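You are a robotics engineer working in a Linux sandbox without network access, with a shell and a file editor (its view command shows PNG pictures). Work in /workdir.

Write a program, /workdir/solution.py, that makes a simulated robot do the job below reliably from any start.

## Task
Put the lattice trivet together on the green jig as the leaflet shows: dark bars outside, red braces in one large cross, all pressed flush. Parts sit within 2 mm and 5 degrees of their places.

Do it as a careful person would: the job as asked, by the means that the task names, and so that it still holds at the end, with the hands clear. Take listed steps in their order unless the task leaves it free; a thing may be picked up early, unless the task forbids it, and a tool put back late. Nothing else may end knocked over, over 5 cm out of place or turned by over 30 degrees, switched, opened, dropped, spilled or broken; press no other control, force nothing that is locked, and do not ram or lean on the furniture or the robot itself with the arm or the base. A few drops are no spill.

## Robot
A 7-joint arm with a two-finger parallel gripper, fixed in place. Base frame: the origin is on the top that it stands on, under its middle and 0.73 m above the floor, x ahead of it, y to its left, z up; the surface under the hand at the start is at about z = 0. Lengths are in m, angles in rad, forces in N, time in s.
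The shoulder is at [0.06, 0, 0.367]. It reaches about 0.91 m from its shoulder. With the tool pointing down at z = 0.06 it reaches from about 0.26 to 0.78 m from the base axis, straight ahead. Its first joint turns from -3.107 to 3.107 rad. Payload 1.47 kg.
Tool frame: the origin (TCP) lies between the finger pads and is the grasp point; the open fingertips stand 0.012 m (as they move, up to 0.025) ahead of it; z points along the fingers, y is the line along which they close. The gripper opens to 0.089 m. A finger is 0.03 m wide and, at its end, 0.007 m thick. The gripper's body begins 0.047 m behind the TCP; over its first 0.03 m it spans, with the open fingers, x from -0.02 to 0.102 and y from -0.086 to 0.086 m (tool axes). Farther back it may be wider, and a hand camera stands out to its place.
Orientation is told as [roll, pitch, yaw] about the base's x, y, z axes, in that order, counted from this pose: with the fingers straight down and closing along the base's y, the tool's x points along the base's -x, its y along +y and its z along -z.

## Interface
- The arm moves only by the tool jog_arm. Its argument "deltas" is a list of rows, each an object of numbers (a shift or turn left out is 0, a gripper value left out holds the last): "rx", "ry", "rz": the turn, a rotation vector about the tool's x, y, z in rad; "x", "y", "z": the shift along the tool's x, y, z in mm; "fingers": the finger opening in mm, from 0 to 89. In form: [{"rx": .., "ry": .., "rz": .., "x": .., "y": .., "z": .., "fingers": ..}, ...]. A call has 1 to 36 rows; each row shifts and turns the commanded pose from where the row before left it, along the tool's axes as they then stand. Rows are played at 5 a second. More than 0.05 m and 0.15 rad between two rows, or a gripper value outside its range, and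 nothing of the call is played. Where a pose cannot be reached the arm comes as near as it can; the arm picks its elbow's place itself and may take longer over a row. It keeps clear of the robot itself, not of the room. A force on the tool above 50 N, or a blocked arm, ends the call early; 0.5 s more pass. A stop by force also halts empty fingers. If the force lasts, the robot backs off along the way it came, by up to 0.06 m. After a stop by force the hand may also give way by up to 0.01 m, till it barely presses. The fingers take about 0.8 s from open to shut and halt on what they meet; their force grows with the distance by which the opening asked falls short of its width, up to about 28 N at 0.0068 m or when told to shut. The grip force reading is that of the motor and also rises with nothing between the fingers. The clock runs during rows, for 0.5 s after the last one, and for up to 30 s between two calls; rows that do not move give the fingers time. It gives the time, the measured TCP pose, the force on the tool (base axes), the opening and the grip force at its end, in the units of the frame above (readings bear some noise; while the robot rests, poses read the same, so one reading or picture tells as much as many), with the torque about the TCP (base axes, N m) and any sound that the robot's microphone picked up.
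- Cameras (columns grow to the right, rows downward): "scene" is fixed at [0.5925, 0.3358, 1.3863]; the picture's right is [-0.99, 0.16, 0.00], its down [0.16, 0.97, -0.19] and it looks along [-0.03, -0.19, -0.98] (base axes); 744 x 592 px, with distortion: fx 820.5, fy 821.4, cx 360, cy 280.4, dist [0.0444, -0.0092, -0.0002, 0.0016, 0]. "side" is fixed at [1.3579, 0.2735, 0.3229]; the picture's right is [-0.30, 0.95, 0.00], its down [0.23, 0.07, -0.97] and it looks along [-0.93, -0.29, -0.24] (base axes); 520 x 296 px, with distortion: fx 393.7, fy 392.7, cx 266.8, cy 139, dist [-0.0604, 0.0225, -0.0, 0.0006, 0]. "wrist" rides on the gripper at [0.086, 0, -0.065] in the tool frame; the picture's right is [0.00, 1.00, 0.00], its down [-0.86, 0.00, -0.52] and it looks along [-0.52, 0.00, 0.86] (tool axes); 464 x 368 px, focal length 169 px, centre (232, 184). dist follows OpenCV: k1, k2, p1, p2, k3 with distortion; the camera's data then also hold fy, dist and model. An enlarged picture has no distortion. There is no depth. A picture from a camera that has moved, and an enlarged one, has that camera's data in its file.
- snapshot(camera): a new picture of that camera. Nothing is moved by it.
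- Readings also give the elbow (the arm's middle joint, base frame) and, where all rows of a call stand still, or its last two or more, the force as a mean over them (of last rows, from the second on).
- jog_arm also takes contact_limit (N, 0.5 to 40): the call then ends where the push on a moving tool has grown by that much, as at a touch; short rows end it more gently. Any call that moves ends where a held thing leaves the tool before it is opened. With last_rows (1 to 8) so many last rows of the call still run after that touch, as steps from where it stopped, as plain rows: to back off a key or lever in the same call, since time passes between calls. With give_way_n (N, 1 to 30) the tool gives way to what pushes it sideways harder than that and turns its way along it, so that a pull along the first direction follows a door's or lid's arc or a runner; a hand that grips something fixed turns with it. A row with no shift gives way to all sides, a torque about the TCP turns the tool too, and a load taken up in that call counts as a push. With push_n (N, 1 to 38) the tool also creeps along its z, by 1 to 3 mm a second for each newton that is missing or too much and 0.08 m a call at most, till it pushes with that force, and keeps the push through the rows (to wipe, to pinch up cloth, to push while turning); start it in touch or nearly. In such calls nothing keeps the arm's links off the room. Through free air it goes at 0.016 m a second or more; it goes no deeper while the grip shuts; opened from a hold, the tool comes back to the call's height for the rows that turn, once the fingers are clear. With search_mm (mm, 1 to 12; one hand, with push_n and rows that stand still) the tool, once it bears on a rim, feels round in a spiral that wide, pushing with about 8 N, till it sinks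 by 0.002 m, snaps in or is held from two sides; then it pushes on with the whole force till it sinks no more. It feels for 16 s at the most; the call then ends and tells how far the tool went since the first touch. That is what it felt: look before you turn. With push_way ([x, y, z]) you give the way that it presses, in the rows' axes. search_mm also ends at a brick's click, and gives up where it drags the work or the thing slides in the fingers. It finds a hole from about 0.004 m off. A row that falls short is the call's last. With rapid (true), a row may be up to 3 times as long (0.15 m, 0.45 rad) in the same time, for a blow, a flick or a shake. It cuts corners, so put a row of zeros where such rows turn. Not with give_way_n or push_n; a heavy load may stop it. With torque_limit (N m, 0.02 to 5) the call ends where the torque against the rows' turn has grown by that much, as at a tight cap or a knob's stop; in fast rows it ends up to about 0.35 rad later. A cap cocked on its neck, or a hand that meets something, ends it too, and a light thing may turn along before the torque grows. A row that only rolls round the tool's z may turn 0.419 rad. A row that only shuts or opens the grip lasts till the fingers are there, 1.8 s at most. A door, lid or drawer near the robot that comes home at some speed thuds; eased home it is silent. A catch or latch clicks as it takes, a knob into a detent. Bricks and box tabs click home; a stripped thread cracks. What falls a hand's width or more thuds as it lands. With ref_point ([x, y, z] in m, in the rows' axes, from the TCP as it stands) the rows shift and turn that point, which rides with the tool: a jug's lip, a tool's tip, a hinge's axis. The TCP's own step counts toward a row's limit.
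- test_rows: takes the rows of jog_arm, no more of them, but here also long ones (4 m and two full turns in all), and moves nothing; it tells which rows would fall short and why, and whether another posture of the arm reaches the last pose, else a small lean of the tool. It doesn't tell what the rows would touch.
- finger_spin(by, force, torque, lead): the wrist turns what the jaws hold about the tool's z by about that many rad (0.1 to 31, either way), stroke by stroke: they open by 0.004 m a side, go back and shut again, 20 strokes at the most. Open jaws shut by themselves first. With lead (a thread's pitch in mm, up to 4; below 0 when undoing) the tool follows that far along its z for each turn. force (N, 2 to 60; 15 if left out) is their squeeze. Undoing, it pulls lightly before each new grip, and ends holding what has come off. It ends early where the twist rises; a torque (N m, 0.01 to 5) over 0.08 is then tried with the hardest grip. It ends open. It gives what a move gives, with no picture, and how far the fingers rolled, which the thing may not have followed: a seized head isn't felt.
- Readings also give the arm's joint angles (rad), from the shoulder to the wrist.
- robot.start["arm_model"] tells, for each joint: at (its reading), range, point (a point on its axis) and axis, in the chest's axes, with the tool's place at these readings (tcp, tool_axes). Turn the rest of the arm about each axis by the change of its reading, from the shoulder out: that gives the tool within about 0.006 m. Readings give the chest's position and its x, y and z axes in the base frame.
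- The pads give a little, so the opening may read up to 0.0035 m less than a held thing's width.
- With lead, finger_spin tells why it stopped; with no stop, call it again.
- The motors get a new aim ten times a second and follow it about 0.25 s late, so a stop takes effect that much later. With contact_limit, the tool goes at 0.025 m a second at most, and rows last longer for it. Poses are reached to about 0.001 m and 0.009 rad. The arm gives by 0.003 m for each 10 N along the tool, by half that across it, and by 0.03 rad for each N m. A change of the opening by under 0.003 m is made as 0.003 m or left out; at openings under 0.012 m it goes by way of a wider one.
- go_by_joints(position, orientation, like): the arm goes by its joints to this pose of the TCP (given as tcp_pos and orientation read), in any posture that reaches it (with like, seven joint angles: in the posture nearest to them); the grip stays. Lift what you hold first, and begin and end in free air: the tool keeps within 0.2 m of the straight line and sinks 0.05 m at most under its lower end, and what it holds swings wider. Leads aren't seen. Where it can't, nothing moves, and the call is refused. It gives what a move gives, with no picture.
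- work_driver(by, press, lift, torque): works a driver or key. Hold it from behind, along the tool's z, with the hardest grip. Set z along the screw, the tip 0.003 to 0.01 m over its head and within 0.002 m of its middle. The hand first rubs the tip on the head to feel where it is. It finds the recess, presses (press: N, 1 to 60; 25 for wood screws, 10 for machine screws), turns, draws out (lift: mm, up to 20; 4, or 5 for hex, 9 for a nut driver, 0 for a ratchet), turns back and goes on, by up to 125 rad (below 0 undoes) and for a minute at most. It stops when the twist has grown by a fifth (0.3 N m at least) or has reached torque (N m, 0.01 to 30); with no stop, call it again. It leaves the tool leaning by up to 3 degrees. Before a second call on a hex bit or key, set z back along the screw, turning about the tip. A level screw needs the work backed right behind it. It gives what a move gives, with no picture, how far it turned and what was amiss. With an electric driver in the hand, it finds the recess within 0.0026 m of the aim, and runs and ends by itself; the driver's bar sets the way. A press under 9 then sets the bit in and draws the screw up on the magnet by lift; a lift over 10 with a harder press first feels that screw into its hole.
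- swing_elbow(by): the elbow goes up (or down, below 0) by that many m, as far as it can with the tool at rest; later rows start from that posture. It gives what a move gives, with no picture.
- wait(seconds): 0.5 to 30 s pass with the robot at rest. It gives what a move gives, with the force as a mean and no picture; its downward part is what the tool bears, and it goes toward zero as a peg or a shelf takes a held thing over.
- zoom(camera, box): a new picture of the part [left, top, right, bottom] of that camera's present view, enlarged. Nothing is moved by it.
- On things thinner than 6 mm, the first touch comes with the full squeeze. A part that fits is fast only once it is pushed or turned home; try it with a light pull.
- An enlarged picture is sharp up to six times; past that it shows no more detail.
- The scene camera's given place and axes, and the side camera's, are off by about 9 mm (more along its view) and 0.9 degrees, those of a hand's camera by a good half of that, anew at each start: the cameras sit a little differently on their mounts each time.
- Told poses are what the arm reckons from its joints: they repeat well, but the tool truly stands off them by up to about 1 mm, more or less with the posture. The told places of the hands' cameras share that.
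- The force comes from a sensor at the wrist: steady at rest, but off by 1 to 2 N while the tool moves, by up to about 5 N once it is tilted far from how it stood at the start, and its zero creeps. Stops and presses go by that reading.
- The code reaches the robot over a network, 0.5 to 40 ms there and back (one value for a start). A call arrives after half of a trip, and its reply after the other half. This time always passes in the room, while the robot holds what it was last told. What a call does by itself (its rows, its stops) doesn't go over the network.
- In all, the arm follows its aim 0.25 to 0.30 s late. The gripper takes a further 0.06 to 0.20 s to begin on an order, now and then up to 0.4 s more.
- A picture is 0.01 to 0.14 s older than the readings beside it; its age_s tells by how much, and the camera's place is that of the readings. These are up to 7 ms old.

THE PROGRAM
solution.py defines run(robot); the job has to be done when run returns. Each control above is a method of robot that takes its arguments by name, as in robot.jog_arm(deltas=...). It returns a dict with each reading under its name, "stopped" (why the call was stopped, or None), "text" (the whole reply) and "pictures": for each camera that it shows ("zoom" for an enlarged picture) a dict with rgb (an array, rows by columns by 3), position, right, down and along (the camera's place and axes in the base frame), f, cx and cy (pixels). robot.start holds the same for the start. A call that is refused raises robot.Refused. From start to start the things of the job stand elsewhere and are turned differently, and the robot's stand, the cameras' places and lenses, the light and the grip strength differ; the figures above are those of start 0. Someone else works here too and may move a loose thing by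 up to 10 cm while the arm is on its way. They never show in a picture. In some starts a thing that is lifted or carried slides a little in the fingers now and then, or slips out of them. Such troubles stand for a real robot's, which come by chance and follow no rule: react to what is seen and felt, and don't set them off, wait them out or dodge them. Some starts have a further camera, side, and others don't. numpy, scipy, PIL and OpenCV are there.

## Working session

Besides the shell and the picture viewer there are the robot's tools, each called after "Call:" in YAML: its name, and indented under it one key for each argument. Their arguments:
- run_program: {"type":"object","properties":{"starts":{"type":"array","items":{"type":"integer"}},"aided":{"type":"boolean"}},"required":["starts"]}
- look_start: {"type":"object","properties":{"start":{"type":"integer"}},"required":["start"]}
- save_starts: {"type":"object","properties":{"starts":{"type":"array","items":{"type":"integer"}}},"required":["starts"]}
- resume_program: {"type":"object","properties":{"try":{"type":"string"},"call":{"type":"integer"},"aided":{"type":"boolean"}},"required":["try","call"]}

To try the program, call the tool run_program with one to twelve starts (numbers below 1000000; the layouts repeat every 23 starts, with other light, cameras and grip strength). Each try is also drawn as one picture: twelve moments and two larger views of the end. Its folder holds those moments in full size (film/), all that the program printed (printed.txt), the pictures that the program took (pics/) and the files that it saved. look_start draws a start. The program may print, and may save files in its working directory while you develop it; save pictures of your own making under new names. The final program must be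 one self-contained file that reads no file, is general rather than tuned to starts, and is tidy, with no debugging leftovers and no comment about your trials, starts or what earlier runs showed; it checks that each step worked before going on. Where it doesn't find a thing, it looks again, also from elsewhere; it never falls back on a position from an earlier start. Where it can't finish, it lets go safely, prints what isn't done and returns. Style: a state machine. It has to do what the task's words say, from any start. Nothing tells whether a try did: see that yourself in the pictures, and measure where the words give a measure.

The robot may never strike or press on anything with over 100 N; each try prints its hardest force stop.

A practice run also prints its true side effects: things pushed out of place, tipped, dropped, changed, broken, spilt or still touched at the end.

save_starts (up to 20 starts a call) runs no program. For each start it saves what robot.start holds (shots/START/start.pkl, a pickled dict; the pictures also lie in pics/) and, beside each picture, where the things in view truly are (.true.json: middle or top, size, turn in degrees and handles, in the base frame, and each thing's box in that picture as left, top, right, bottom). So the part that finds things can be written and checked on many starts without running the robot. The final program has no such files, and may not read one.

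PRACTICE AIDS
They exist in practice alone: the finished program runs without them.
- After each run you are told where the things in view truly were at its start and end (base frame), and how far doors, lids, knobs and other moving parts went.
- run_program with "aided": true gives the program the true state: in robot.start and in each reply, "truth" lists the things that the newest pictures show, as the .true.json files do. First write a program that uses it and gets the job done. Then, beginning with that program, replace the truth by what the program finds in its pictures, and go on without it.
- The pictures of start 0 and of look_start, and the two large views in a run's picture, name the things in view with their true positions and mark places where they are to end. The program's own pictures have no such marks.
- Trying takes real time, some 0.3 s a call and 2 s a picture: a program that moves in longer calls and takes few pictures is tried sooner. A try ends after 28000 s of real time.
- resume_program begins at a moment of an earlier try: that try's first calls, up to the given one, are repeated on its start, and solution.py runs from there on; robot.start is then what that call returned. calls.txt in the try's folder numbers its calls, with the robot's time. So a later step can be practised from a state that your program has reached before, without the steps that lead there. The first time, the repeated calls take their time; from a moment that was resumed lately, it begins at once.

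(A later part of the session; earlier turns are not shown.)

```bash
cd /workdir && wc -l src/*.py && cat src/1_geometry.py src/3_arm.py
```

```text
  276 src/1_geometry.py
  374 src/2_vision.py
  169 src/3_arm.py
  313 src/4_bench.py
  357 src/5_hand.py
  170 src/6_fit.py
  229 src/7_job.py
 1888 total
"""Put the lattice trivet together on the green jig, in the order of the leaflet.

Lengths are in mm and poses are 4x4 matrices in the base frame. A part's frame
lies at its middle, with x along it and z toward its notches. The jig's frame
lies on the middle of its plate, with x along the lower bars.
"""
import re
from contextlib import suppress
from dataclasses import dataclass
from functools import cached_property, lru_cache
from itertools import islice, product, takewhile

import cv2
import numpy as np
from scipy.ndimage import gaussian_filter1d
from scipy.spatial.transform import Rotation

PITCH = 52.0
LINES = PITCH * np.array([-1.5, -0.5, 0.5, 1.5])
HEIGHT = 16.0
PLATE = np.array([240.0, 220.0, 12.0])
LEAFLET_WIDTH, LEAFLET_LENGTH, LEAFLET_SLOPE = 425.0, 305.0, np.radians(60)
SHOULDER = np.array([60.0, 0.0, 367.0])
DOWN = np.diag([1.0, -1.0, -1.0, 1.0])
HALF_TURN = np.diag([-1.0, -1.0, 1.0, 1.0])


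# ---------------------------------------------------------------- geometry

def frame(xyz=(0, 0, 0), turn=(0, 0, 0)):
    pose = np.eye(4)
    pose[:3, :3] = Rotation.from_rotvec(turn).as_matrix()
    pose[:3, 3] = xyz
    return pose


def level(x, y, z, heading):
    return frame((x, y, z), (0, 0, heading))


def shifted(pose, by):
    return frame(by) @ pose


def inverse(pose):
    return np.linalg.inv(pose)


def apply(pose, points):
    return np.asarray(points, float) @ pose[:3, :3].T + pose[:3, 3]


def turn_of(pose):
    return Rotation.from_matrix(pose[:3, :3]).as_rotvec()


def heading_of(pose):
    return np.arctan2(pose[1, 0], pose[0, 0])


def wrap(angle):
    return (angle + np.pi) % (2 * np.pi) - np.pi


def norm(vectors):
    return np.linalg.norm(vectors, axis=-1)


def apart(pose, other):
    """The distance between two poses, with 0.01 rad counted as a millimetre."""
    off = inverse(pose) @ other
    return norm(off[:3, 3]) + 100 * norm(turn_of(off))


def prism(outline, low, high, axis):
    """The two caps of a convex outline that is drawn out along an axis."""
    outline = np.array(outline, float)
    return np.array([np.insert(outline, axis, end, axis=1) for end in (low, high)])


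def box(x0, x1, y0, y1, z0, z1):
    return prism([(x0, y0), (x1, y0), (x1, y1), (x0, y1)], z0, z1, 2)


def tooth(a, b, base, top, chamfer):
    return [(a, base), (b, base), (b, top - chamfer), (b - chamfer, top),
            (a + chamfer, top), (a, top - chamfer)]


def between_slots(end, slot):
    marks = [-end] + [line + side * slot / 2 for line in LINES for side in (-1, 1)] + [end]
    return zip(marks[::2], marks[1::2])


class Shape:
    """A union of convex solids, with points strung along their edges."""

    def __init__(self, solids, spacing=3.0, rounding=0.0):
        self.solids, self.rounding = solids, rounding
        self.corners = np.concatenate([solid.reshape(-1, 3) for solid in solids])
        self.size = np.ptp(self.corners, axis=0)
        faces, points, tangents = [], [], []
        for solid in solids:
            ahead = np.roll(solid, -1, axis=1)
            cap = np.cross(solid[0, 1] - solid[0, 0], solid[0, 2] - solid[0, 0])
            normals = np.vstack([np.cross(ahead[0] - solid[0], solid[1] - solid[0]), cap, cap])
            spots = np.vstack([solid[0], solid[:, 0]])
            outward = np.sign(((spots - solid.mean((0, 1))) * normals).sum(1))
            normals *= (outward / norm(normals))[:, None]
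            faces.append(np.c_[normals, (normals * spots).sum(1)])
            for a, b in zip(np.vstack([*solid, solid[0]]), np.vstack([*ahead, solid[1]])):
                count = int(norm(b - a) / spacing + 0.1)
                points += [a + (b - a) * (i + 0.5) / count for i in range(count)]
                tangents += [(b - a) / norm(b - a)] * count
        most = max(map(len, faces))
        self.faces = np.array([np.pad(f, ((0, most - len(f)), (0, 0)), 'edge') for f in faces])
        self.points, self.tangents = np.array(points), np.array(tangents)
        self.skin = np.vstack([self.points, self.corners])

    def cast(self, origin, rays):
        """How far each ray runs till it meets the shape, and the normal there."""
        slope = np.tensordot(rays, self.faces[..., :3], (1, 2))
        slope[np.abs(slope) < 1e-12] = 1e-12
        run = (self.faces[..., 3] - self.faces[..., :3] @ origin) / slope
        entering = np.where(slope < 0, run, -np.inf)
        enter, leave = entering.max(2), np.where(slope > 0, run, np.inf).min(2)
        enter[(enter > leave) | (enter < 0)] = np.inf
        index, solid = np.arange(len(rays)), enter.argmin(1)
        return enter[index, solid], self.faces[solid, entering[index, solid].argmax(1), :3]

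    def distance(self, points):
        """How far outside the shape each point lies at least; negative inside."""
        return (np.tensordot(points, self.faces[..., :3], (1, 2)) - self.faces[..., 3]).max(2).min(1)


def bar_shape():
    teeth = [box(a, b, -6, 6, 0, 8) for a, b in between_slots(98, 12.7)]
    return Shape([box(-98, 98, -6, 6, -8, 0)] + teeth, rounding=0.8)


def brace_shape(notched):
    outline = [(22.8, -5), (27.75, 0), (22.8, 5), (-22.8, 5), (-27.75, 0), (-22.8, -5)]
    if not notched:
        return Shape([prism(outline, -8, 8, 2)], 2.0, 0.8)
    half = np.array(outline[:3] + [(5.3, 5), (5.3, -5)])
    return Shape([prism(outline, -8, 0, 2), prism(half, 0, 8, 2), prism(-half, 0, 8, 2)], 2.0, 0.8)


def jig_shape():
    x, y = PLATE[:2] / 2 - 0.6
    solids = [box(-x, x, -y, y, -PLATE[2], 0)]
    for side in (-1, 1):
        rail = np.array([(98.25, 0), (108.3, 0), (108.3, 6), (99.75, 6), (98.25, 4.5)]) * (side, 1)
        solids.append(prism(rail, -94.05, 94.05, 1))
        solids += [prism(tooth(a, b, 0, 6, 1.5), side * 87.2, side * 97.9, 0)
                   for a, b in between_slots(94.05, 12.5)]
    return Shape(solids)


def leaflet_shape():
    """The leaflet on its stand; the frame lies on its front edge, with y toward the back."""
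    back, top = LEAFLET_LENGTH * np.cos(LEAFLET_SLOPE), LEAFLET_LENGTH * np.sin(LEAFLET_SLOPE)
    wedge = [(-6, 0), (back + 40, 0), (back + 40, top + 15), (back - 20, top + 15)]
    return Shape([prism(wedge, -LEAFLET_WIDTH / 2 - 8, LEAFLET_WIDTH / 2 + 8, 0)], 20)


def tip_length(opening):
    """How far the fingertips stand ahead of the TCP; the fingers swing on 55 mm links."""
    return np.sqrt(55.0 ** 2 - (opening / 2 - 8.9) ** 2) - 30.0


@lru_cache(maxsize=None)
def finger_shape(opening, margin=0.0):
    gap, tip = opening / 2, tip_length(opening)
    solids = []
    for side in (-1, 1):
        for thick, end in ((7, tip), (13, tip - 14)):
            solids.append(box(-15 - margin, 15 + margin, side * (gap - margin / 2),
                              side * (gap + thick + margin), tip - 42, end + margin))
    return Shape(solids, 4.0)


@lru_cache(maxsize=None)
def palm_shape(opening):
    """Knuckles, body, camera and wrist, in the tool frame."""
    gap, tip = opening / 2, tip_length(opening)
    bulge = 57 + 0.33 * opening
    knuckle = np.array([(gap, tip - 40), (gap + 19, tip - 40), (bulge, -54), (bulge, -62), (52, -85), (gap / 2, -85)])
    wrist = [(54 * np.cos(angle), 54 * np.sin(angle)) for angle in np.arange(0.5, 8) * np.pi / 4]
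    return Shape([prism(knuckle, -17, 17, 0), prism(knuckle * (-1, 1), -17, 17, 0),
                  prism([(-24, -52), (24, -52), (40, -150), (-40, -150)], -54, 54, 1),
                  box(-62, -36, -22, 22, -135, -90), prism(wrist, -290, -150, 2)], 12.0)


BAR, PLAIN_BRACE, NOTCHED_BRACE = bar_shape(), brace_shape(False), brace_shape(True)
JIG, LEAFLET = jig_shape(), leaflet_shape()
CAMERA = Shape([box(68, 104, -14, 14, -84, -46)], 12.0)
BEHIND_LEAFLET = Shape([box(-900, 900, 200, 400, 0, 900)], 400)
STAND = Shape([box(-170, 132, -125, 235, 60, 102), box(-10, 126, -66, 66, 0, 440)], 50)


@dataclass(eq=False)
class Body:
    shape: Shape
    pose: np.ndarray
    colour: str = 'other'
    known: bool = False

    @property
    def place(self):
        return self.pose[:3, 3]

    @property
    def corners(self):
        return apply(self.pose, self.shape.corners)

    @property
    def flat(self):
        """The frame at its middle that has x along it and y level."""
        return level(*self.place, heading_of(self.pose)) @ frame(turn=(0, -np.arcsin(self.pose[2, 0]), 0))

    @property
    def quarters(self):
        """By how many quarter turns about its length it lies turned over."""
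        return round(np.arctan2(self.pose[2, 1], self.pose[2, 2]) / (np.pi / 2))

    @property
    def upright(self):
        """The frame at its middle that has x along it and z out of its uppermost face."""
        return self.pose @ frame(turn=(-self.quarters * np.pi / 2, 0, 0))

    @property
    def extent(self):
        """Its length, breadth and height as it lies."""
        return np.ptp(apply(inverse(self.upright), self.corners), axis=0)

    def distance(self, points):
        return self.shape.distance(apply(inverse(self.pose), points))

    def at(self, pose):
        return Body(self.shape, pose, self.colour, self.known)


def cast(bodies, origin, rays):
    """For each ray: the distance to the first body, the normal there and that body's index."""
    runs, normals, hit = np.full(len(rays), 1e6), np.zeros((len(rays), 3)), np.full(len(rays), -1)
    for index, body in enumerate(bodies):
        axes = body.pose[:3, :3]
        run, normal = body.shape.cast((origin - body.place) @ axes, rays @ axes)
        nearer = run < runs
        runs[nearer], normals[nearer], hit[nearer] = run[nearer], normal[nearer] @ axes.T, index
    return runs, normals, hit


def hand_at(pose, opening):
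    return [Body(finger_shape(opening), pose), Body(palm_shape(opening), pose), Body(CAMERA, pose)]


def clearance(movers, obstacles, enough=20.0):
    """The least distance between two groups of bodies, as far as it is under `enough`."""
    least = enough
    boxes = [(corners.min(0), corners.max(0)) for corners in (body.corners for body in obstacles)]
    for mover in movers:
        corners = mover.corners
        low, high = corners.min(0), corners.max(0)
        for obstacle, (other_low, other_high) in zip(obstacles, boxes):
            if max((low - other_high).max(), (other_low - high).max()) < least:
                for a, b in ((mover, obstacle), (obstacle, mover)):
                    least = min(least, a.distance(apply(b.pose, b.shape.skin)).min())
    return least


def lowest(bodies):
    return min(body.corners[:, 2].min() for body in bodies)


# ---------------------------------------------------------------- the arm

ROLL_LIMIT = 2.55
EASY_STRETCH, FULL_STRETCH = 640.0, 648.0
EMPTY = 4.0


class Setback(Exception):
    """A step has not worked."""


def polar(pose):
    """A tool pose as radius, azimuth, height, roll of the wrist and two angles of lean."""
    x, y = pose[:2, 3] - SHOULDER[:2]
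    azimuth = np.arctan2(y, x)
    local = level(0, 0, 0, -azimuth) @ pose
    lean = np.cross((0, 0, -1), local[:3, 2])
    lean *= np.arccos(np.clip(-local[2, 2], -1, 1)) / max(norm(lean), 1e-9)
    return np.array([np.hypot(x, y), azimuth, pose[2, 3], heading_of(frame(turn=-lean) @ local), *lean[:2]])


def from_polar(radius, azimuth, z, roll=0.0, lean_x=0.0, lean_y=0.0):
    turned = level(*SHOULDER[:2], 0, azimuth)
    return turned @ frame((radius, 0, z), (lean_x, lean_y, 0)) @ level(0, 0, 0, roll) @ DOWN


def in_reach(pose, stretch=EASY_STRETCH):
    """Whether the wrist's roll and its distance from the shoulder allow a tool pose."""
    axis = pose[:3, 2]
    outward = (pose[:3, 3] - SHOULDER) * (1, 1, 0)
    outward -= axis * (outward @ axis)
    wrist = pose[:3, 3] - 247 * axis - 76 * outward / norm(outward)
    return abs(polar(pose)[3]) < ROLL_LIMIT and 124 < norm(wrist - SHOULDER) < stretch


def straight(start, end, step):
    """Poses on the straight way between two, a row apart."""
    turn = turn_of(inverse(start) @ end)
    count = int(np.ceil(max(norm(end[:3, 3] - start[:3, 3]) / step, norm(turn) / 0.14, 1e-9)))
    return [shifted(start @ frame(turn=t * turn), t * (end[:3, 3] - start[:3, 3]))
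            for t in np.arange(1, count + 1) / count]


def rows_along(start, path):
    steps = [inverse(a) @ b for a, b in zip([start] + path, path)]
    return [dict(zip(('x', 'y', 'z', 'rx', 'ry', 'rz'), map(float, np.r_[step[:3, 3], turn_of(step)])))
            for step in steps]


class Arm:
    """The robot's controls in mm and poses; `aim` is the commanded pose and `pose` the measured one."""

    def __init__(self, robot):
        self.robot = robot
        self.read(robot.start)
        self.aim, self.opening = self.pose, self.width
        self.gripping, self.last_grip = False, self.pose
        self.told_mount = inverse(self.pose) @ told_camera_pose(robot.start['pictures']['wrist'])
        self.mount, self.scene_error = self.told_mount, np.eye(4)
        self.first_pictures = robot.start['pictures']
        self.gains = {name: white_balance(picture['rgb']) for name, picture in self.first_pictures.items()}

    def read(self, reply):
        self.pose = frame(1000 * np.asarray(reply['tcp_pos']))
        self.pose[:3, :3] = Rotation.from_euler('xyz', reply['orientation']).as_matrix() * (-1, 1, -1)
        self.force = np.asarray(reply.get('mean force', reply['wrist_force']), float)
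        self.width = 1000 * reply['width']
        self.joints = np.asarray(reply['joint angles'])
        self.stopped = reply['stopped']

    @property
    def twisted(self):
        """Whether the elbow has swung aside or the wrist has turned over."""
        return max(abs(self.joints[2]), abs(self.joints[4])) > 0.9 or self.joints[5] < 0

    def move(self, *poses, step=40.0, opening=None, rest=2, **limits):
        """Go through the poses on straight lines; tells whether the way was gone to its end."""
        path = [self.aim]
        for pose in poses:
            path += straight(path[-1], pose, step)
        path = path[1:] + path[-1:] * rest
        self.opening = self.opening if opening is None else opening
        for first in range(0, len(path), 36):
            part = path[first:first + 36]
            rows = [dict(row, fingers=float(self.opening)) for row in rows_along(self.aim, part)]
            before = self.pose
            self.read(self.robot.jog_arm(deltas=rows, **limits))
            gripped, self.gripping = self.gripping, self.opening == 0 and self.width > EMPTY
            if gripped and self.opening == 0 and not self.gripping:
                self.aim, self.last_grip = self.pose, self.pose if self.stopped else before
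                raise Setback('the part has slipped out of the fingers')
            if self.stopped:
                fine = [p for a, b in zip([self.aim] + part, part) for p in straight(a, b, 0.5)]
                self.aim = min(fine, key=self.gap)
                if self.gap(self.aim) > 4:
                    self.aim = self.pose
                return False
            self.aim = part[-1]
        return True

    def gap(self, pose):
        return apart(self.pose, pose)

    def travel(self, *poses, **options):
        """A move through free air that has to arrive."""
        arrived = self.move(*poses, **options)
        gap = self.gap(self.aim)
        if gap > 2:
            self.aim = self.pose
        if not arrived or gap > 10:
            raise Setback(f'the arm did not arrive ({self.stopped})')

    def settle(self, pose):
        """Correct the pose finely. The motors ignore small steps, so the way leads over a detour."""
        aim = pose @ inverse(self.pose) @ self.aim
        self.travel(shifted(aim, (0, 0, 4)) @ frame(turn=(0.03, 0, 0)), aim, step=2.0)

    def set_fingers(self, opening):
        self.move(opening=opening, rest=4)

    def try_out(self, path):
        """Whether the arm can follow a whole path, and whether it gets to the last pose."""
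        marks = [path[i] for i in np.unique(np.linspace(0, len(path) - 1, 34).round().astype(int))]
        try:
            verdict = self.robot.test_rows(deltas=rows_along(self.aim, marks))['text'].split('(')[0]
        except self.robot.Refused:
            return False, True
        fine = 'fall short' not in verdict
        return fine, fine or str(len(marks)) not in re.findall(r'\d+', verdict)

    def straighten(self, pose):
        """Go to a pose high in the air with the elbow upright."""
        _, azimuth, _, roll, _, _ = polar(pose)
        orientation = Rotation.from_matrix(pose[:3, :3] * (-1, 1, -1)).as_euler('xyz')
        try:
            self.read(self.robot.go_by_joints(position=list(pose[:3, 3] / 1000), orientation=list(orientation),
                                              like=[azimuth, -0.3, 0, 1.7, 0, 1.0, -roll]))
        except self.robot.Refused as refusal:
            raise Setback(f'the arm cannot change its posture ({refusal})')
        self.aim = pose if self.gap(pose) < 3 else self.pose

    def lens(self, camera, pose=None):
        """A camera's whole view, without a new picture."""
        return self.view(camera, self.first_pictures[camera], self.pose if pose is None else pose)

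    def view(self, camera, picture, pose):
        if camera == 'scene':
            return View(picture, self.gains[camera], self.scene_error, told_camera_pose(picture))
        width = round(self.width)
        hand = [Body(finger_shape(width, 1.5), pose), Body(palm_shape(width), pose)]
        return View(picture, self.gains[camera], pose, self.mount, hand)

    def look(self, camera, points=None, border=12.0):
        """A picture that is enlarged about the points, with a border in mm."""
        lens = self.lens(camera)
        middle, size = lens.size / 2, lens.size
        if points is not None:
            pixels = np.clip(lens.project(points), 0, lens.size)
            extent = np.ptp(pixels, axis=0) + 2 * border * lens.f / norm(points - lens.eye).min()
            size = lens.size * np.clip((extent / lens.size).max(), 1 / 6, 1)
            middle = np.clip((pixels.min(0) + pixels.max(0)) / 2, size / 2, lens.size - size / 2)
        corners = np.clip(np.r_[middle - size / 2, middle + size / 2], 0, np.tile(lens.size, 2))
        picture = self.robot.zoom(camera=camera, box=[float(c) for c in corners])['pictures']['zoom']
        if camera == 'wrist':
            self.pose = self.pose.copy()
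            self.pose[:3, :3] = (told_camera_pose(picture) @ inverse(self.told_mount))[:3, :3]
        return self.view(camera, picture, self.pose)
```

```bash
cd /workdir && cat src/5_hand.py
```

```text
# ---------------------------------------------------------------- taking and setting down

APPROACH = 34.0
EASY_RADIUS = 480.0
PUSH = 4
MIDDLE_TOOTH = PITCH - 12.7


@dataclass
class Grasp:
    pose: np.ndarray
    width: float
    opening: float
    by_touch: bool = False


def between_fingers(pose):
    """Where a part at this pose in the tool frame comes to be once the fingers have closed on it."""
    normal = pose[:3, np.abs(pose[1, :3]).argmax()]
    turn = np.cross(normal * np.sign(normal[1]), (0, 1, 0))
    squared = frame(turn=turn * np.arcsin(norm(turn)) / max(norm(turn), 1e-9)) @ pose
    squared[:3, 3] = pose[:3, 3] * (1, 0, 1)
    return squared


def by_roll(poses, stretch=EASY_STRETCH):
    """Those tool poses that are in reach, the one with the least roll of the wrist first."""
    return sorted((pose for pose in poses if in_reach(pose, stretch)), key=lambda pose: abs(polar(pose)[3]))


def grasps(part, depth, floors):
    """The grasps that would hold a part, the plainest first; the fingertips stay above one of the `floors`.

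    A bar is taken a little off its middle, so that the hand camera sees its near end.
    A brace may also be taken from end to end.
    """
    (length, breadth, height), base = part.extent, part.upright
    shifts = (3, 52, -52, 26, -26, 70, -70, 86, -86) if part.shape is BAR else (0, 8, -8, 16, -16)
    pitches, rolls = np.arange(-6, 7) * 0.13, np.arange(-5, 6) * 0.095
    ways = [(0.2 * abs(shift - 1) + 80 * abs(pitch) + 150 * abs(roll) + 40 * bool(pitch or roll),
             shift, 0, pitch, roll, breadth, 3) for shift, pitch, roll in product(shifts, pitches[1:-1], rolls)]
    if part.shape is not BAR:
        ways += [(80 + 60 * abs(pitch) + 3 * abs(shift), shift, np.pi / 2, pitch, 0, length, 8 - height / 4)
                 for shift, pitch in product((0, 5, -5, 9, -9, 12, -12), pitches)]
    cost, shift, yaw, pitch, roll, width, least_bite, play, deep, floor, half = np.transpose(
        [(*way, *rest) for way, *rest in product(ways, (12, 8, 5), (depth, 3.6), floors, (0, np.pi))])
    axes = base[:3, :3] @ Rotation.from_euler('ZXY', np.c_[yaw + half, roll, pitch]).as_matrix()
    spots = apply(base, np.c_[shift * np.cos(yaw + half), shift * np.sin(yaw + half), 0 * shift + height / 2 - 5])
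    opening, slant = np.round(width + height * np.abs(np.sin(roll))) + play, width / 2 * np.abs(np.sin(roll))
    dip = 15 * np.abs(axes[:, 2, 0]) + (opening / 2 + 7) * np.abs(axes[:, 2, 1])
    wanted, upright = deep - 5 + slant + 15 * np.abs(np.sin(pitch)), np.maximum(axes[:, 2, 2], 0.1)
    sink = np.minimum(wanted, (spots[:, 2] - floor - 1.5 - dip) / upright)
    bite = np.minimum(deep, sink + 5 - slant)
    wrist_roll = wrap(np.arctan2(axes[:, 1, 0], axes[:, 0, 0]) - polar(part.flat @ DOWN)[1])
    usable = (bite > least_bite) & (upright > 0.6) & ((floor == min(floors)) | (sink < wanted))
    for i in np.argsort(cost - play + 40 * np.maximum(0, 6 - bite) + 0.05 * np.abs(wrist_roll)):
        if usable[i]:
            pose = frame(spots[i] + (tip_length(width[i]) - sink[i]) * axes[i, :, 2])
            pose[:3, :3] = axes[i] @ DOWN[:3, :3]
            if in_reach(pose):
                yield Grasp(pose, width[i], int(opening[i]))


def rolls_over(part, wanted):
    """The ways to stand up a part that lies on its side: a lengthwise grasp and the tool's poses after it.

    The fingers take a brace by its ends and a bar by its middle tooth, and turn it over the edge
    on which it lies. A bar whose teeth must go down is taken with just the fingers' corners.
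    """
    notches_up = wanted.pose[2, 2] > 0
    ways = [1] if part.shape is BAR else [1, -1] if part.shape is PLAIN_BRACE else [1 if notches_up else -1]
    lean, turn, corner = (1.1, -1.17, (7.0, 0, 8.45)) if part.shape is BAR and not notches_up else (0, 1.2, (1.2, 0, 0))
    width = MIDDLE_TOOTH if part.shape is BAR else part.shape.size[0]
    opening = round(width) + (4 if part.shape is BAR else 6)
    for way in ways:
        x, y, _ = way * part.pose[:3, 2]
        base = level(*part.place[:2], lowest([part]), np.arctan2(y, x))
        tool = base @ frame(corner, (0, -lean, 0)) @ DOWN @ frame((15, 0, -tip_length(opening)))
        edge = base @ frame((-np.sign(turn) * HEIGHT / 2, 0, 0))
        turned = [shifted(edge @ frame(turn=(0, -angle, 0)) @ inverse(edge) @ tool, (0, 0, 3))
                  for angle in np.linspace(0, turn, 13)]
        leaning = turned[-1] if turn > 0 else tool
        outward = (part.place - SHOULDER) * (1, 1, 0)
        if all(map(in_reach, turned)) and leaning[:3, 2] @ outward < 0.3 * norm(outward):
            yield Grasp(tool, width, opening, True), turned


def rakes(part):
    """The ways to draw a part toward easier reach with the shut, slanted fingers: a pose and a direction."""
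    def strain(place):
        return abs(norm((place - SHOULDER)[:2]) - EASY_RADIUS)

    _, breadth, height = part.extent
    shifts = (0, 30, -30, 60, -60, 82, -82) if part.shape is BAR else (0,)
    for stretch, shift, lean, pitch, flip in product(
            (EASY_STRETCH, 644, FULL_STRETCH), shifts, (0.62, 0.75, 0.88), (0, 0.25, -0.25), (np.eye(4), HALF_TURN)):
        base = part.flat @ flip
        if strain(base[:3, 3] + 50 * base[:3, 1]) < strain(base[:3, 3]) - 15:
            corner = (shift, -breadth / 2 - 3.5 - 4.5 * np.tan(lean), height / 2 - 4.5)
            axes = base @ frame(corner, (-lean, 0, 0)) @ frame(turn=(0, pitch, 0))
            tool = axes @ frame((0, -7, tip_length(0))) @ DOWN
            for pose in by_roll([tool, tool @ HALF_TURN], stretch):
                yield pose, base[:3, 1]


def touches(part):
    """The poses in which the shut fingertips rest on top of a part, upright or slanted for more reach."""
    azimuth = polar(part.flat @ DOWN)[1]
    tangent = np.array([np.sin(azimuth), -np.cos(azimuth), 0])
    length, breadth, height = part.extent
    tip = np.array(list(product((-15, 15), (-7, 7), [tip_length(0)])))
    for stretch, along, lean, across in product((EASY_STRETCH, FULL_STRETCH), (0, 0.28, -0.28, 0.45, -0.45),
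                                                (0, 0.35, 0.62, 0.75, 0.88, -0.35), (0, 0.25, -0.25)):
        spot = apply(part.upright, (along * length, across * breadth, height / 2))
        poses = []
        for quarters in range(4):
            heading = (azimuth if lean else heading_of(part.pose)) + quarters * np.pi / 2
            axes = frame(turn=lean * tangent) @ level(0, 0, 0, heading) @ DOWN
            corners = apply(axes, tip)
            poses.append(shifted(axes, spot - corners[corners[:, 2] < corners[:, 2].min() + 0.1].mean(0)))
        yield from by_roll(poses, stretch)


class Handler:
    """Takes parts off the bench, sets them down, and keeps track of the one in the fingers."""

    def __init__(self, arm, bench):
        self.arm, self.bench = arm, bench
        self.held = None
        self.tried_grasps, self.bad_places = [], []

    @property
    def carried(self):
        return self.held.at(self.arm.pose @ self.held.pose)

    def has_room(self, pose, opening, part):
        """Whether the hand fits there; when it leans far to the side, the elbow swings out and needs room too."""
        hand, swing = hand_at(pose, opening), 200 * max(0, abs(polar(pose)[4]) - 0.45)
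        return clearance(hand, self.bench.solids(part), 2) > 1.2 and self.bench.is_clear(hand, swing)

    def may_work(self, grasp, part):
        """Whether a grasp has room, and differs from those that have failed since a part was last lifted."""
        spare = round((grasp.opening - grasp.width - 5) / 2)
        return (all(apart(grasp.pose, pose) > 10 for pose in self.tried_grasps)
                and self.has_room(grasp.pose, grasp.opening + spare, part))

    def approach(self, grasp, then=()):
        """Go to where a grasp begins, if there is a way to it and on through the poses that follow."""
        path = self.bench.route(grasp.pose @ frame((0, 0, -APPROACH)), then=[grasp.pose, *then])
        if path:
            self.tried_grasps.append(grasp.pose)
            self.arm.travel(*path, step=45.0, opening=grasp.opening)
        return bool(path)

    def grip(self, part, grasp):
        """Make sure that the part still lies there, and close the fingers on it."""
        arm, bench, before = self.arm, self.bench, part.flat
        bench.forget(part)
        print('    grasp', polar(grasp.pose), grasp.opening, (inverse(before) @ grasp.pose)[:3, 3])  # DEV
        if not bench.refit(bench.close_ups(part), part, 5):
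            raise Setback('the part is not where it was')
        moved = level(*part.place, heading_of(part.pose)) @ inverse(level(*before[:3, 3], heading_of(before)))
        tool = moved @ grasp.pose
        way = np.array([0, 0, -1]) if grasp.by_touch else tool[:3, 2]
        arm.settle(shifted(tool, -16 * way))
        if grasp.by_touch:
            arm.move(shifted(arm.aim, 18 * way), step=1.0, contact_limit=2.5)
            print('    touch', arm.pose[:3, 3] - tool[:3, 3], arm.stopped is not None)  # DEV
        else:
            arm.move(shifted(arm.aim, 16 * way), step=2.0, contact_limit=6)
        if (tool[:3, 3] - arm.pose[:3, 3]) @ way > 2.5:
            self.let_go(grasp.opening)
            raise Setback('the fingers met something on their way down')
        arm.move(opening=0.0, rest=1)
        if not max(EMPTY, grasp.width - 8) < arm.width < grasp.width + 3:
            self.let_go(grasp.opening)
            raise Setback('the fingers did not close on the part')
        self.held = part.at(between_fingers(inverse(arm.pose) @ part.pose))

    def take(self, part, depth):
        """Grip a part and lift it; False if no grasp fits."""
        arm = self.arm
        floors = (self.bench.ground, self.bench.jig.place[2] + HEIGHT)
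        roomy = (grasp for grasp in grasps(part, depth, floors) if self.may_work(grasp, part))
        grasp = next(filter(self.approach, islice(roomy, 30)), None)
        if grasp is None:
            return False
        self.grip(part, grasp)
        arm.travel(shifted(arm.aim, (0, 0, 6)), shifted(arm.aim, (0, 0, 30)), step=6.0)
        self.tried_grasps = []
        self.measure_held(self.bench.close_ups(self.carried))
        return True

    def let_go(self, opening, retreat=APPROACH):
        self.arm.set_fingers(opening)
        self.held = None
        self.arm.travel(self.arm.aim @ frame((0, 0, -retreat)), step=10.0)

    def measure_held(self, views):
        """Find how the part sits in the fingers. Its depth and tilt are only changed when it has clearly slid."""
        others, axes = self.bench.solids(), np.abs(self.held.pose[:3, :3].T)
        loose = np.r_[axes @ (3, 0.5, 3), axes @ (0.002, 0.05, 0.004)]
        tight = np.r_[axes @ (2, 0.5, 0.05), axes @ (0.001, 0.0005, 0.004)]

        def attempt(spread, reaches):
            part = self.carried
            support = fit(views, [part], others, spread, reaches)
            return part, support - 0.3 * (end_support(views, part, others) < 0.55)

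        steady, steady_support = attempt(tight, (3, 1.5, 1, 0.8))
        slid, support = attempt(loose, (4, 2, 1.2, 0.8))
        far = None  # DEV
        if support < 0.72:
            far, far_support = attempt(2.5 * loose, (14, 10, 6, 4, 2, 1.2, 0.8))
            if far_support > support + 0.15:
                slid, support = far, far_support
        along, _, down = ((slid.corners - steady.corners) @ self.arm.pose[:3, :3]).T
        has_slid = support > steady_support + 0.03 and down.mean() > -1.5 and (down.max() > 2.6 or abs(along.mean()) > 2)
        d = inverse(self.arm.pose) @ slid.pose  # DEV
        print('    held', 'SLID' if has_slid else 'same', 'far' * (slid is far), round(steady_support, 2), round(support, 2), round(down.max(), 2), 'ends', round(end_support(views, slid, others), 2), d[:3, 3], 'd', (d - self.held.pose)[:3, 3], 1000 * turn_of(d @ inverse(self.held.pose)))  # DEV
        self.held.pose = inverse(self.arm.pose) @ (slid if has_slid else steady).pose

    def resting_places(self, tilt):
        """Poses on bare table, with room all round, where the held part could lie; the nearest first."""
        bench, part = self.bench, self.carried
        rest = frame(turn=(part.quarters * np.pi / 2 + tilt, 0, 0))
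        z = bench.ground - lowest([part.at(rest)])
        middle, roll = polar(bench.over_jig(0))[1], polar(self.arm.aim)[3]
        half = part.shape.size[0] / 2 + 15
        footprint = np.array(list(product(np.linspace(-half, half, 15), (-25, -12, 0, 12, 25), [-z])))
        options = []
        for radius, swing, eighths in product(range(330, 640, 40), np.arange(-1.5, 1.51, 0.1), range(8)):
            pose = from_polar(radius, middle + swing, z, eighths * np.pi / 4) @ DOWN @ rest
            tool, place = pose @ inverse(self.held.pose), pose[:3, 3]
            if in_reach(tool) and all(norm(place - bad) > 100 for bad in self.bad_places):
                _, _, _, new_roll, _, lean_y = polar(tool)
                turn = abs(new_roll - roll) + abs(new_roll) + 15 * max(0, -lean_y - 0.25)
                options.append((norm(place - part.place) + norm(place - bench.jig.place) + 60 * turn, pose))
        for _, pose in sorted(options, key=lambda option: option[0]):
            lying = part.at(pose)
            if (clearance([lying], bench.solids(), 30) > 28 and clearance([lying], bench.furniture, 100) > 90
                    and share(bench.scene_views, apply(lying.flat, footprint), ['table'], bench.furniture[:2]) > 0.95):
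                yield pose

    def set_down(self, suits=None, tilt=0.0):
        """Lay the held part on a free place from which it can be taken plainly.

        With a `tilt` it is stood on its edge, from where it tips onto its side.
        """
        arm, bench = self.arm, self.bench
        places = (pose for pose in self.resting_places(tilt) if suits is None or suits(self.held.at(pose)))
        for pose in islice(places, 25):
            tool = pose @ inverse(self.held.pose)
            roomy = self.has_room(tool, round(arm.width) + 9, None)
            path = roomy and bench.route(shifted(tool, (0, 0, 20)), self.held, then=[tool])
            if path:
                break
        else:
            return False
        arm.travel(*path, step=45.0)
        self.measure_held(bench.close_ups(self.carried))
        tool = pose @ inverse(self.held.pose)
        arm.travel(shifted(tool, (0, 0, 20)), rest=0)
        arm.move(shifted(tool, (0, 0, -5)), step=2.0, contact_limit=4)
        print('    down', arm.pose[2, 3] - tool[2, 3])  # DEV
        if arm.pose[2, 3] - tool[2, 3] > 7:
            self.bad_places.append(pose[:3, 3])
            arm.travel(shifted(arm.aim, (0, 0, 25)))
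            raise Setback('the place on the bench is not free')
        bench.loose.append(Body(self.held.shape, pose, self.held.colour, self.held.known and not tilt))
        self.let_go(round(arm.width) + 9)
        return True

    def roomy_rolls(self, part, wanted):
        return [(grasp, turned) for grasp, turned in rolls_over(part, wanted)
                if all(self.has_room(pose, grasp.opening, part) for pose in turned[::4])]

    def can_roll(self, part, wanted):
        return any(self.arm.try_out([shifted(grasp.pose, (0, 0, 120)), *turned])[0]
                   for grasp, turned in self.roomy_rolls(part, wanted))

    def roll_over(self, part, wanted):
        """Stand up a part that lies on its side; False if that cannot be done where it lies."""
        arm = self.arm
        for grasp, turned in self.roomy_rolls(part, wanted):
            if all(apart(grasp.pose, pose) > 3 for pose in self.tried_grasps) and self.approach(grasp, turned):
                self.grip(part, grasp)
                arm.travel(*(arm.aim @ inverse(grasp.pose) @ pose for pose in turned))
                arm.move(shifted(arm.aim, (0, 0, -6)), step=0.5, contact_limit=2)
                print('    rolled', lowest([self.carried]) - self.bench.ground, lowest(hand_at(arm.pose, round(grasp.width))) - self.bench.ground, self.carried.pose[2], arm.stopped is not None)  # DEV
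                self.bench.loose.append(Body(part.shape, self.carried.flat, part.colour))
                self.let_go(grasp.opening)
                return True
        return False

    def rake(self, part):
        """Draw a part to where it can be gripped; False if there is no way or no room for that."""
        arm, bench = self.arm, self.bench
        if not bench.is_on_table(part):
            return False
        for pose, way in islice((rake for rake in rakes(part) if self.has_room(rake[0], 0, part)), 30):
            pull = 0
            while pull < 90 and self.has_room(shifted(pose, (pull + 10) * way), 0, part) and clearance(
                    [part.at(shifted(part.pose, (pull + 10) * way))], bench.obstacles(part)) > 14:
                pull += 10
            end = shifted(pose, (pull + 4) * way)
            path = pull >= 20 and bench.route(shifted(pose, (0, 0, 22)), then=[pose, end])
            if path:
                print('    rake', polar(pose), pull)  # DEV
                arm.travel(*path, step=45.0, opening=0.0)
                bench.forget(part)
                arm.move(pose, step=2.0, contact_limit=4)
                if arm.gap(pose) < 4:
                    arm.move(shifted(arm.aim, (pull + 4) * way), step=5.0, contact_limit=10)
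                arm.travel(shifted(arm.aim, (0, 0, 30) - 6 * way), step=10.0)
                return True
        return False

    def way_out(self, part):
        """The shift that takes a part furthest toward free table and easy reach; None if there is none."""
        obstacles = self.bench.obstacles(part)

        def room(shift):
            return clearance([part.at(shifted(part.pose, shift))], obstacles, 30)

        def merit(shift):
            return 2 * room(shift) - max(0, abs(norm((part.place + shift - SHOULDER)[:2]) - EASY_RADIUS) - 120)

        least, shifts = min(room((0, 0, 0)) - 0.5, 14), []
        for angle in heading_of(part.pose) + np.arange(16) * np.pi / 8:
            way = np.outer(np.arange(10, 91, 10), (np.cos(angle), np.sin(angle), 0))
            shifts += list(takewhile(lambda shift: room(shift) > least, way))[1:]
        return max(shifts, key=lambda shift: merit(shift) - 0.1 * norm(shift), default=None)

    def drag(self, part):
        """Slide a part under the fingertips to where it can be gripped; False if there is no way for that."""
        arm, bench, shift = self.arm, self.bench, self.way_out(part)
        if shift is None or not bench.is_on_table(part):
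            return False
        roomy = (pose for pose in touches(part)
                 if all(self.has_room(shifted(pose, t * shift + (0, 0, 1)), 0, part) for t in (0, 0.5, 1)))
        for pose in islice(roomy, 30):
            path = bench.route(shifted(pose, (0, 0, 22)), then=[pose, shifted(pose, shift)])
            if path:
                print('    drag', polar(pose), shift, part.place)  # DEV
                arm.travel(*path, step=45.0, opening=0.0)
                bench.forget(part)
                arm.move(shifted(pose, (0, 0, -4)), step=1.5, contact_limit=3)
                if arm.gap(pose) < 3:
                    arm.move(shifted(arm.aim, shift), step=5.0, contact_limit=12, push_n=PUSH,
                             push_way=list(-arm.aim[2, :3]))
                arm.aim = arm.pose
                arm.travel(shifted(arm.aim, (0, 0, 30)), step=10.0)
                return True
        return False
```

```bash
cd /workdir && cat src/7_job.py
```

```text
# ---------------------------------------------------------------- the job

PATIENCE, ROUNDS = 70, 3


class Job:
    """A state machine: each state is a method that gives the next one."""

    def __init__(self, robot):
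        self.arm = Arm(robot)
        self.bench = Bench(self.arm)
        self.handler = Handler(self.arm, self.bench)
        self.fitter = Fitter(self.arm, self.bench, self.handler)
        self.steps = leaflet_steps()
        self.part = None        # the loose part that is being dealt with
        self.hemmed_in = None   # a part for which room is being made
        self.astray = None      # a part that may lie on the jig or on other parts
        self.effort = 0         # the states that have run since the last part went in
        self.rounds_due = 0     # how often the whole lattice may yet be pressed to get it flush
        self.is_flush = True
        self.searches = self.pressings = 0

    @property
    def step(self):
        return self.steps[len(self.bench.placed)]

    @property
    def seated(self):
        """The step's part as it will sit on the jig."""
        return self.step.part.at(self.bench.jig.pose @ self.step.part.pose)

    def work(self, state):
        while state:
            print('STATE', state.__name__, len(self.bench.placed))  # DEV
            self.effort += 1
            try:
                state = state() if self.effort < PATIENCE else self.give_up()
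            except (Setback, self.arm.robot.Refused) as setback:
                print(f'Setback: {setback}.')
                state = self.recover

    def calibrate(self):
        self.bench.find_jig_from_afar()
        self.bench.measure_jig()
        self.bench.align_scene_camera()
        return self.survey

    def survey(self):
        self.bench.survey()
        return self.choose

    def choose(self):
        """Pick the next thing to do for the step at hand."""
        bench = self.bench
        bench.untwist()
        checkpoint(self)  # DEV
        if self.astray:
            return self.rescue
        if self.rounds_due:
            return self.press_all
        if len(bench.placed) == len(self.steps):
            return self.finish
        wanted = self.step.part
        alike = sorted((part for part in bench.loose if part.colour == wanted.colour),
                       key=lambda part: norm(part.place - bench.jig.place))
        right, side, upside_down = ([part for part in alike if lie_of(part, wanted) == lie]
                                    for lie in ('right', 'side', 'upside down'))
        wanted_so = sum(lie_of(step.part, wanted) == 'upside down' for step in self.steps[len(bench.placed):])
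        for state, parts in ((self.take, right), (self.inspect, [part for part in alike if not part.known]),
                             (self.roll_over, side), (self.take, upside_down[wanted_so:])):
            if parts:
                self.part, self.hemmed_in = parts[0], None
                return state
        return self.search

    def search(self):
        """Look for a missing part: in turn with the fixed camera, with the hand camera, and on the jig."""
        self.searches += 1
        if self.searches % 4 == 2:
            self.bench.scan()
        elif self.searches % 4 == 0:
            self.astray = self.step.part.at(shifted(self.bench.jig.pose, (0, 0, HEIGHT)))
        else:
            self.bench.survey()
        return self.choose

    def inspect(self):
        if not self.bench.inspect(self.part):
            self.astray = self.part
        return self.choose

    def take(self):
        if len(self.handler.tried_grasps) > 1 and self.handler.rake(self.part):
            return self.find_again
        if not self.handler.take(self.part, self.step.depth if self.part.known else 6.0):
            return self.make_room
        if self.part is self.astray:
            self.astray, self.rounds_due = None, ROUNDS
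        return self.insert if lie_of(self.part, self.step.part) == 'right' else self.set_down

    def make_room(self):
        """No grasp fits: draw the part nearer, or take a neighbour out of the way, or slide it free."""
        part, bench = self.part, self.bench
        if self.handler.rake(part):
            return self.find_again
        neighbours = [(clearance([part], [other], 110), other) for other in bench.loose if other is not part]
        for gap, other in sorted(neighbours, key=lambda entry: entry[0]):
            if gap < 110 and not other.known:
                self.part = other
                return self.inspect
            if gap < 110 and self.handler.take(other, 7.5):
                self.hemmed_in = part
                return self.set_down
        if bench.margin > LEAST_MARGIN:
            bench.margin = LEAST_MARGIN
            return self.take
        if self.handler.drag(part):
            return self.find_again
        bench.forget(part)
        raise Setback('a part cannot be gripped where it lies')

    def find_again(self):
        """Look where a part has come to lie after it was slid along the table."""
        self.handler.tried_grasps = []
        if self.part is self.astray:
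            self.astray = None
        return self.survey

    def roll_over(self):
        return self.choose if self.handler.roll_over(self.part, self.step.part) else self.take

    def set_down(self):
        """Lay the held part down as the next move needs it: far from a hemmed-in part, with room
        for rolling it over, or so that it tips off its wrong side."""
        handler, wanted = self.handler, self.step.part
        lie = lie_of(handler.carried, wanted)
        if self.hemmed_in:
            done = handler.set_down(lambda lying: clearance([lying], [self.hemmed_in], 120) > 110)
        elif lie == 'side':
            done = handler.set_down(lambda lying: handler.can_roll(lying, wanted))
        else:
            done = lie == 'upside down' and (handler.set_down(tilt=0.85) or handler.set_down(tilt=-0.85))
        if not (done or handler.set_down()):
            raise Setback('there is no free place on the bench')
        return self.choose

    def insert(self):
        seat = self.fitter.carry_over(self.step)
        if seat is None:
            return self.set_down
        self.astray, self.pressings = self.seated, 0
        if not self.fitter.insert(self.step, seat):
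            self.handler.held.known, self.rounds_due = False, ROUNDS
            raise Setback(f'the {self.step.name} did not go in')
        self.handler.let_go(round(self.arm.width) + 8, 15)
        return self.press

    def press(self):
        """Press the part home, feel that it is flush and see that it is in its place."""
        self.pressings += 1
        if not self.fitter.press(self.seated.pose):
            raise Setback(f'the {self.step.name} is not flush')
        if self.pressings == 1 and not self.bench.is_in_place(self.seated):
            raise Setback(f'the {self.step.name} is not seen in its place')
        self.bench.placed.append(self.seated)
        self.astray, self.bench.margin = None, MARGIN
        self.effort = self.searches = self.pressings = 0
        if len(self.bench.placed) == len(self.steps):
            self.rounds_due = ROUNDS
        return self.choose

    def press_all(self):
        """Go over the whole lattice: at the end, and when it may have come up with a part that was lifted off it."""
        self.rounds_due -= 1
        if not self.is_flush:
            self.fitter.square_up()
        self.is_flush = self.fitter.press_all()
        if self.is_flush:
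            self.rounds_due = 0
        return self.choose

    def rescue(self):
        """Find a part that has gone astray and take it up, unless it has fallen into its place."""
        self.part = self.astray = self.bench.locate_stray(self.astray)
        if self.part is None:
            return self.survey
        off = norm(self.part.corners[:, None] - self.seated.corners).min(1).max()
        print('    off', off)  # DEV
        if self.part.colour == self.step.part.colour and off < 5 and self.pressings < 2:
            self.bench.forget(self.part)
            return self.press
        return self.take

    def recover(self):
        arm, bench, handler = self.arm, self.bench, self.handler
        if handler.held and not arm.gripping:
            held, handler.held = handler.held, None
            pose = arm.last_grip @ held.pose
            fallen = Body(held.shape, level(*pose[:2, 3], bench.ground + 28, heading_of(pose)), held.colour)
            if clearance([fallen], [bench.jig], 45) < 45:
                self.astray = fallen
        if not handler.held:
            arm.move(shifted(arm.aim, (0, 0, np.clip(110 - arm.aim[2, 3], 0, 70))), step=15.0)
        if len(bench.furniture) == 1:
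            return self.calibrate
        bench.untwist(handler.held)
        return self.set_down if handler.held else self.choose if self.astray else self.survey

    def finish(self):
        self.bench.go(self.bench.over_jig(130, back=30))
        self.arm.set_fingers(60); self.arm.look('wrist')  # DEV
        print('The trivet is put together.' if self.is_flush else 'Not done: the lattice is not flush.')

    def give_up(self):
        arm, handler = self.arm, self.handler
        print('Not done:', ', '.join(step.name for step in self.steps[len(self.bench.placed):]) or 'moving clear')
        with suppress(Setback, arm.robot.Refused):
            if handler.held and not handler.set_down():
                arm.move(shifted(arm.aim, (0, 0, -arm.aim[2, 3])), step=4.0, contact_limit=4)
        with suppress(Setback, arm.robot.Refused):
            arm.set_fingers(min(89.0, arm.width + 9))
            arm.move(shifted(arm.aim, (0, 0, max(0, 150 - arm.aim[2, 3]))))


def run(robot):
    job = Job(robot)
    job.work(job.calibrate)
```

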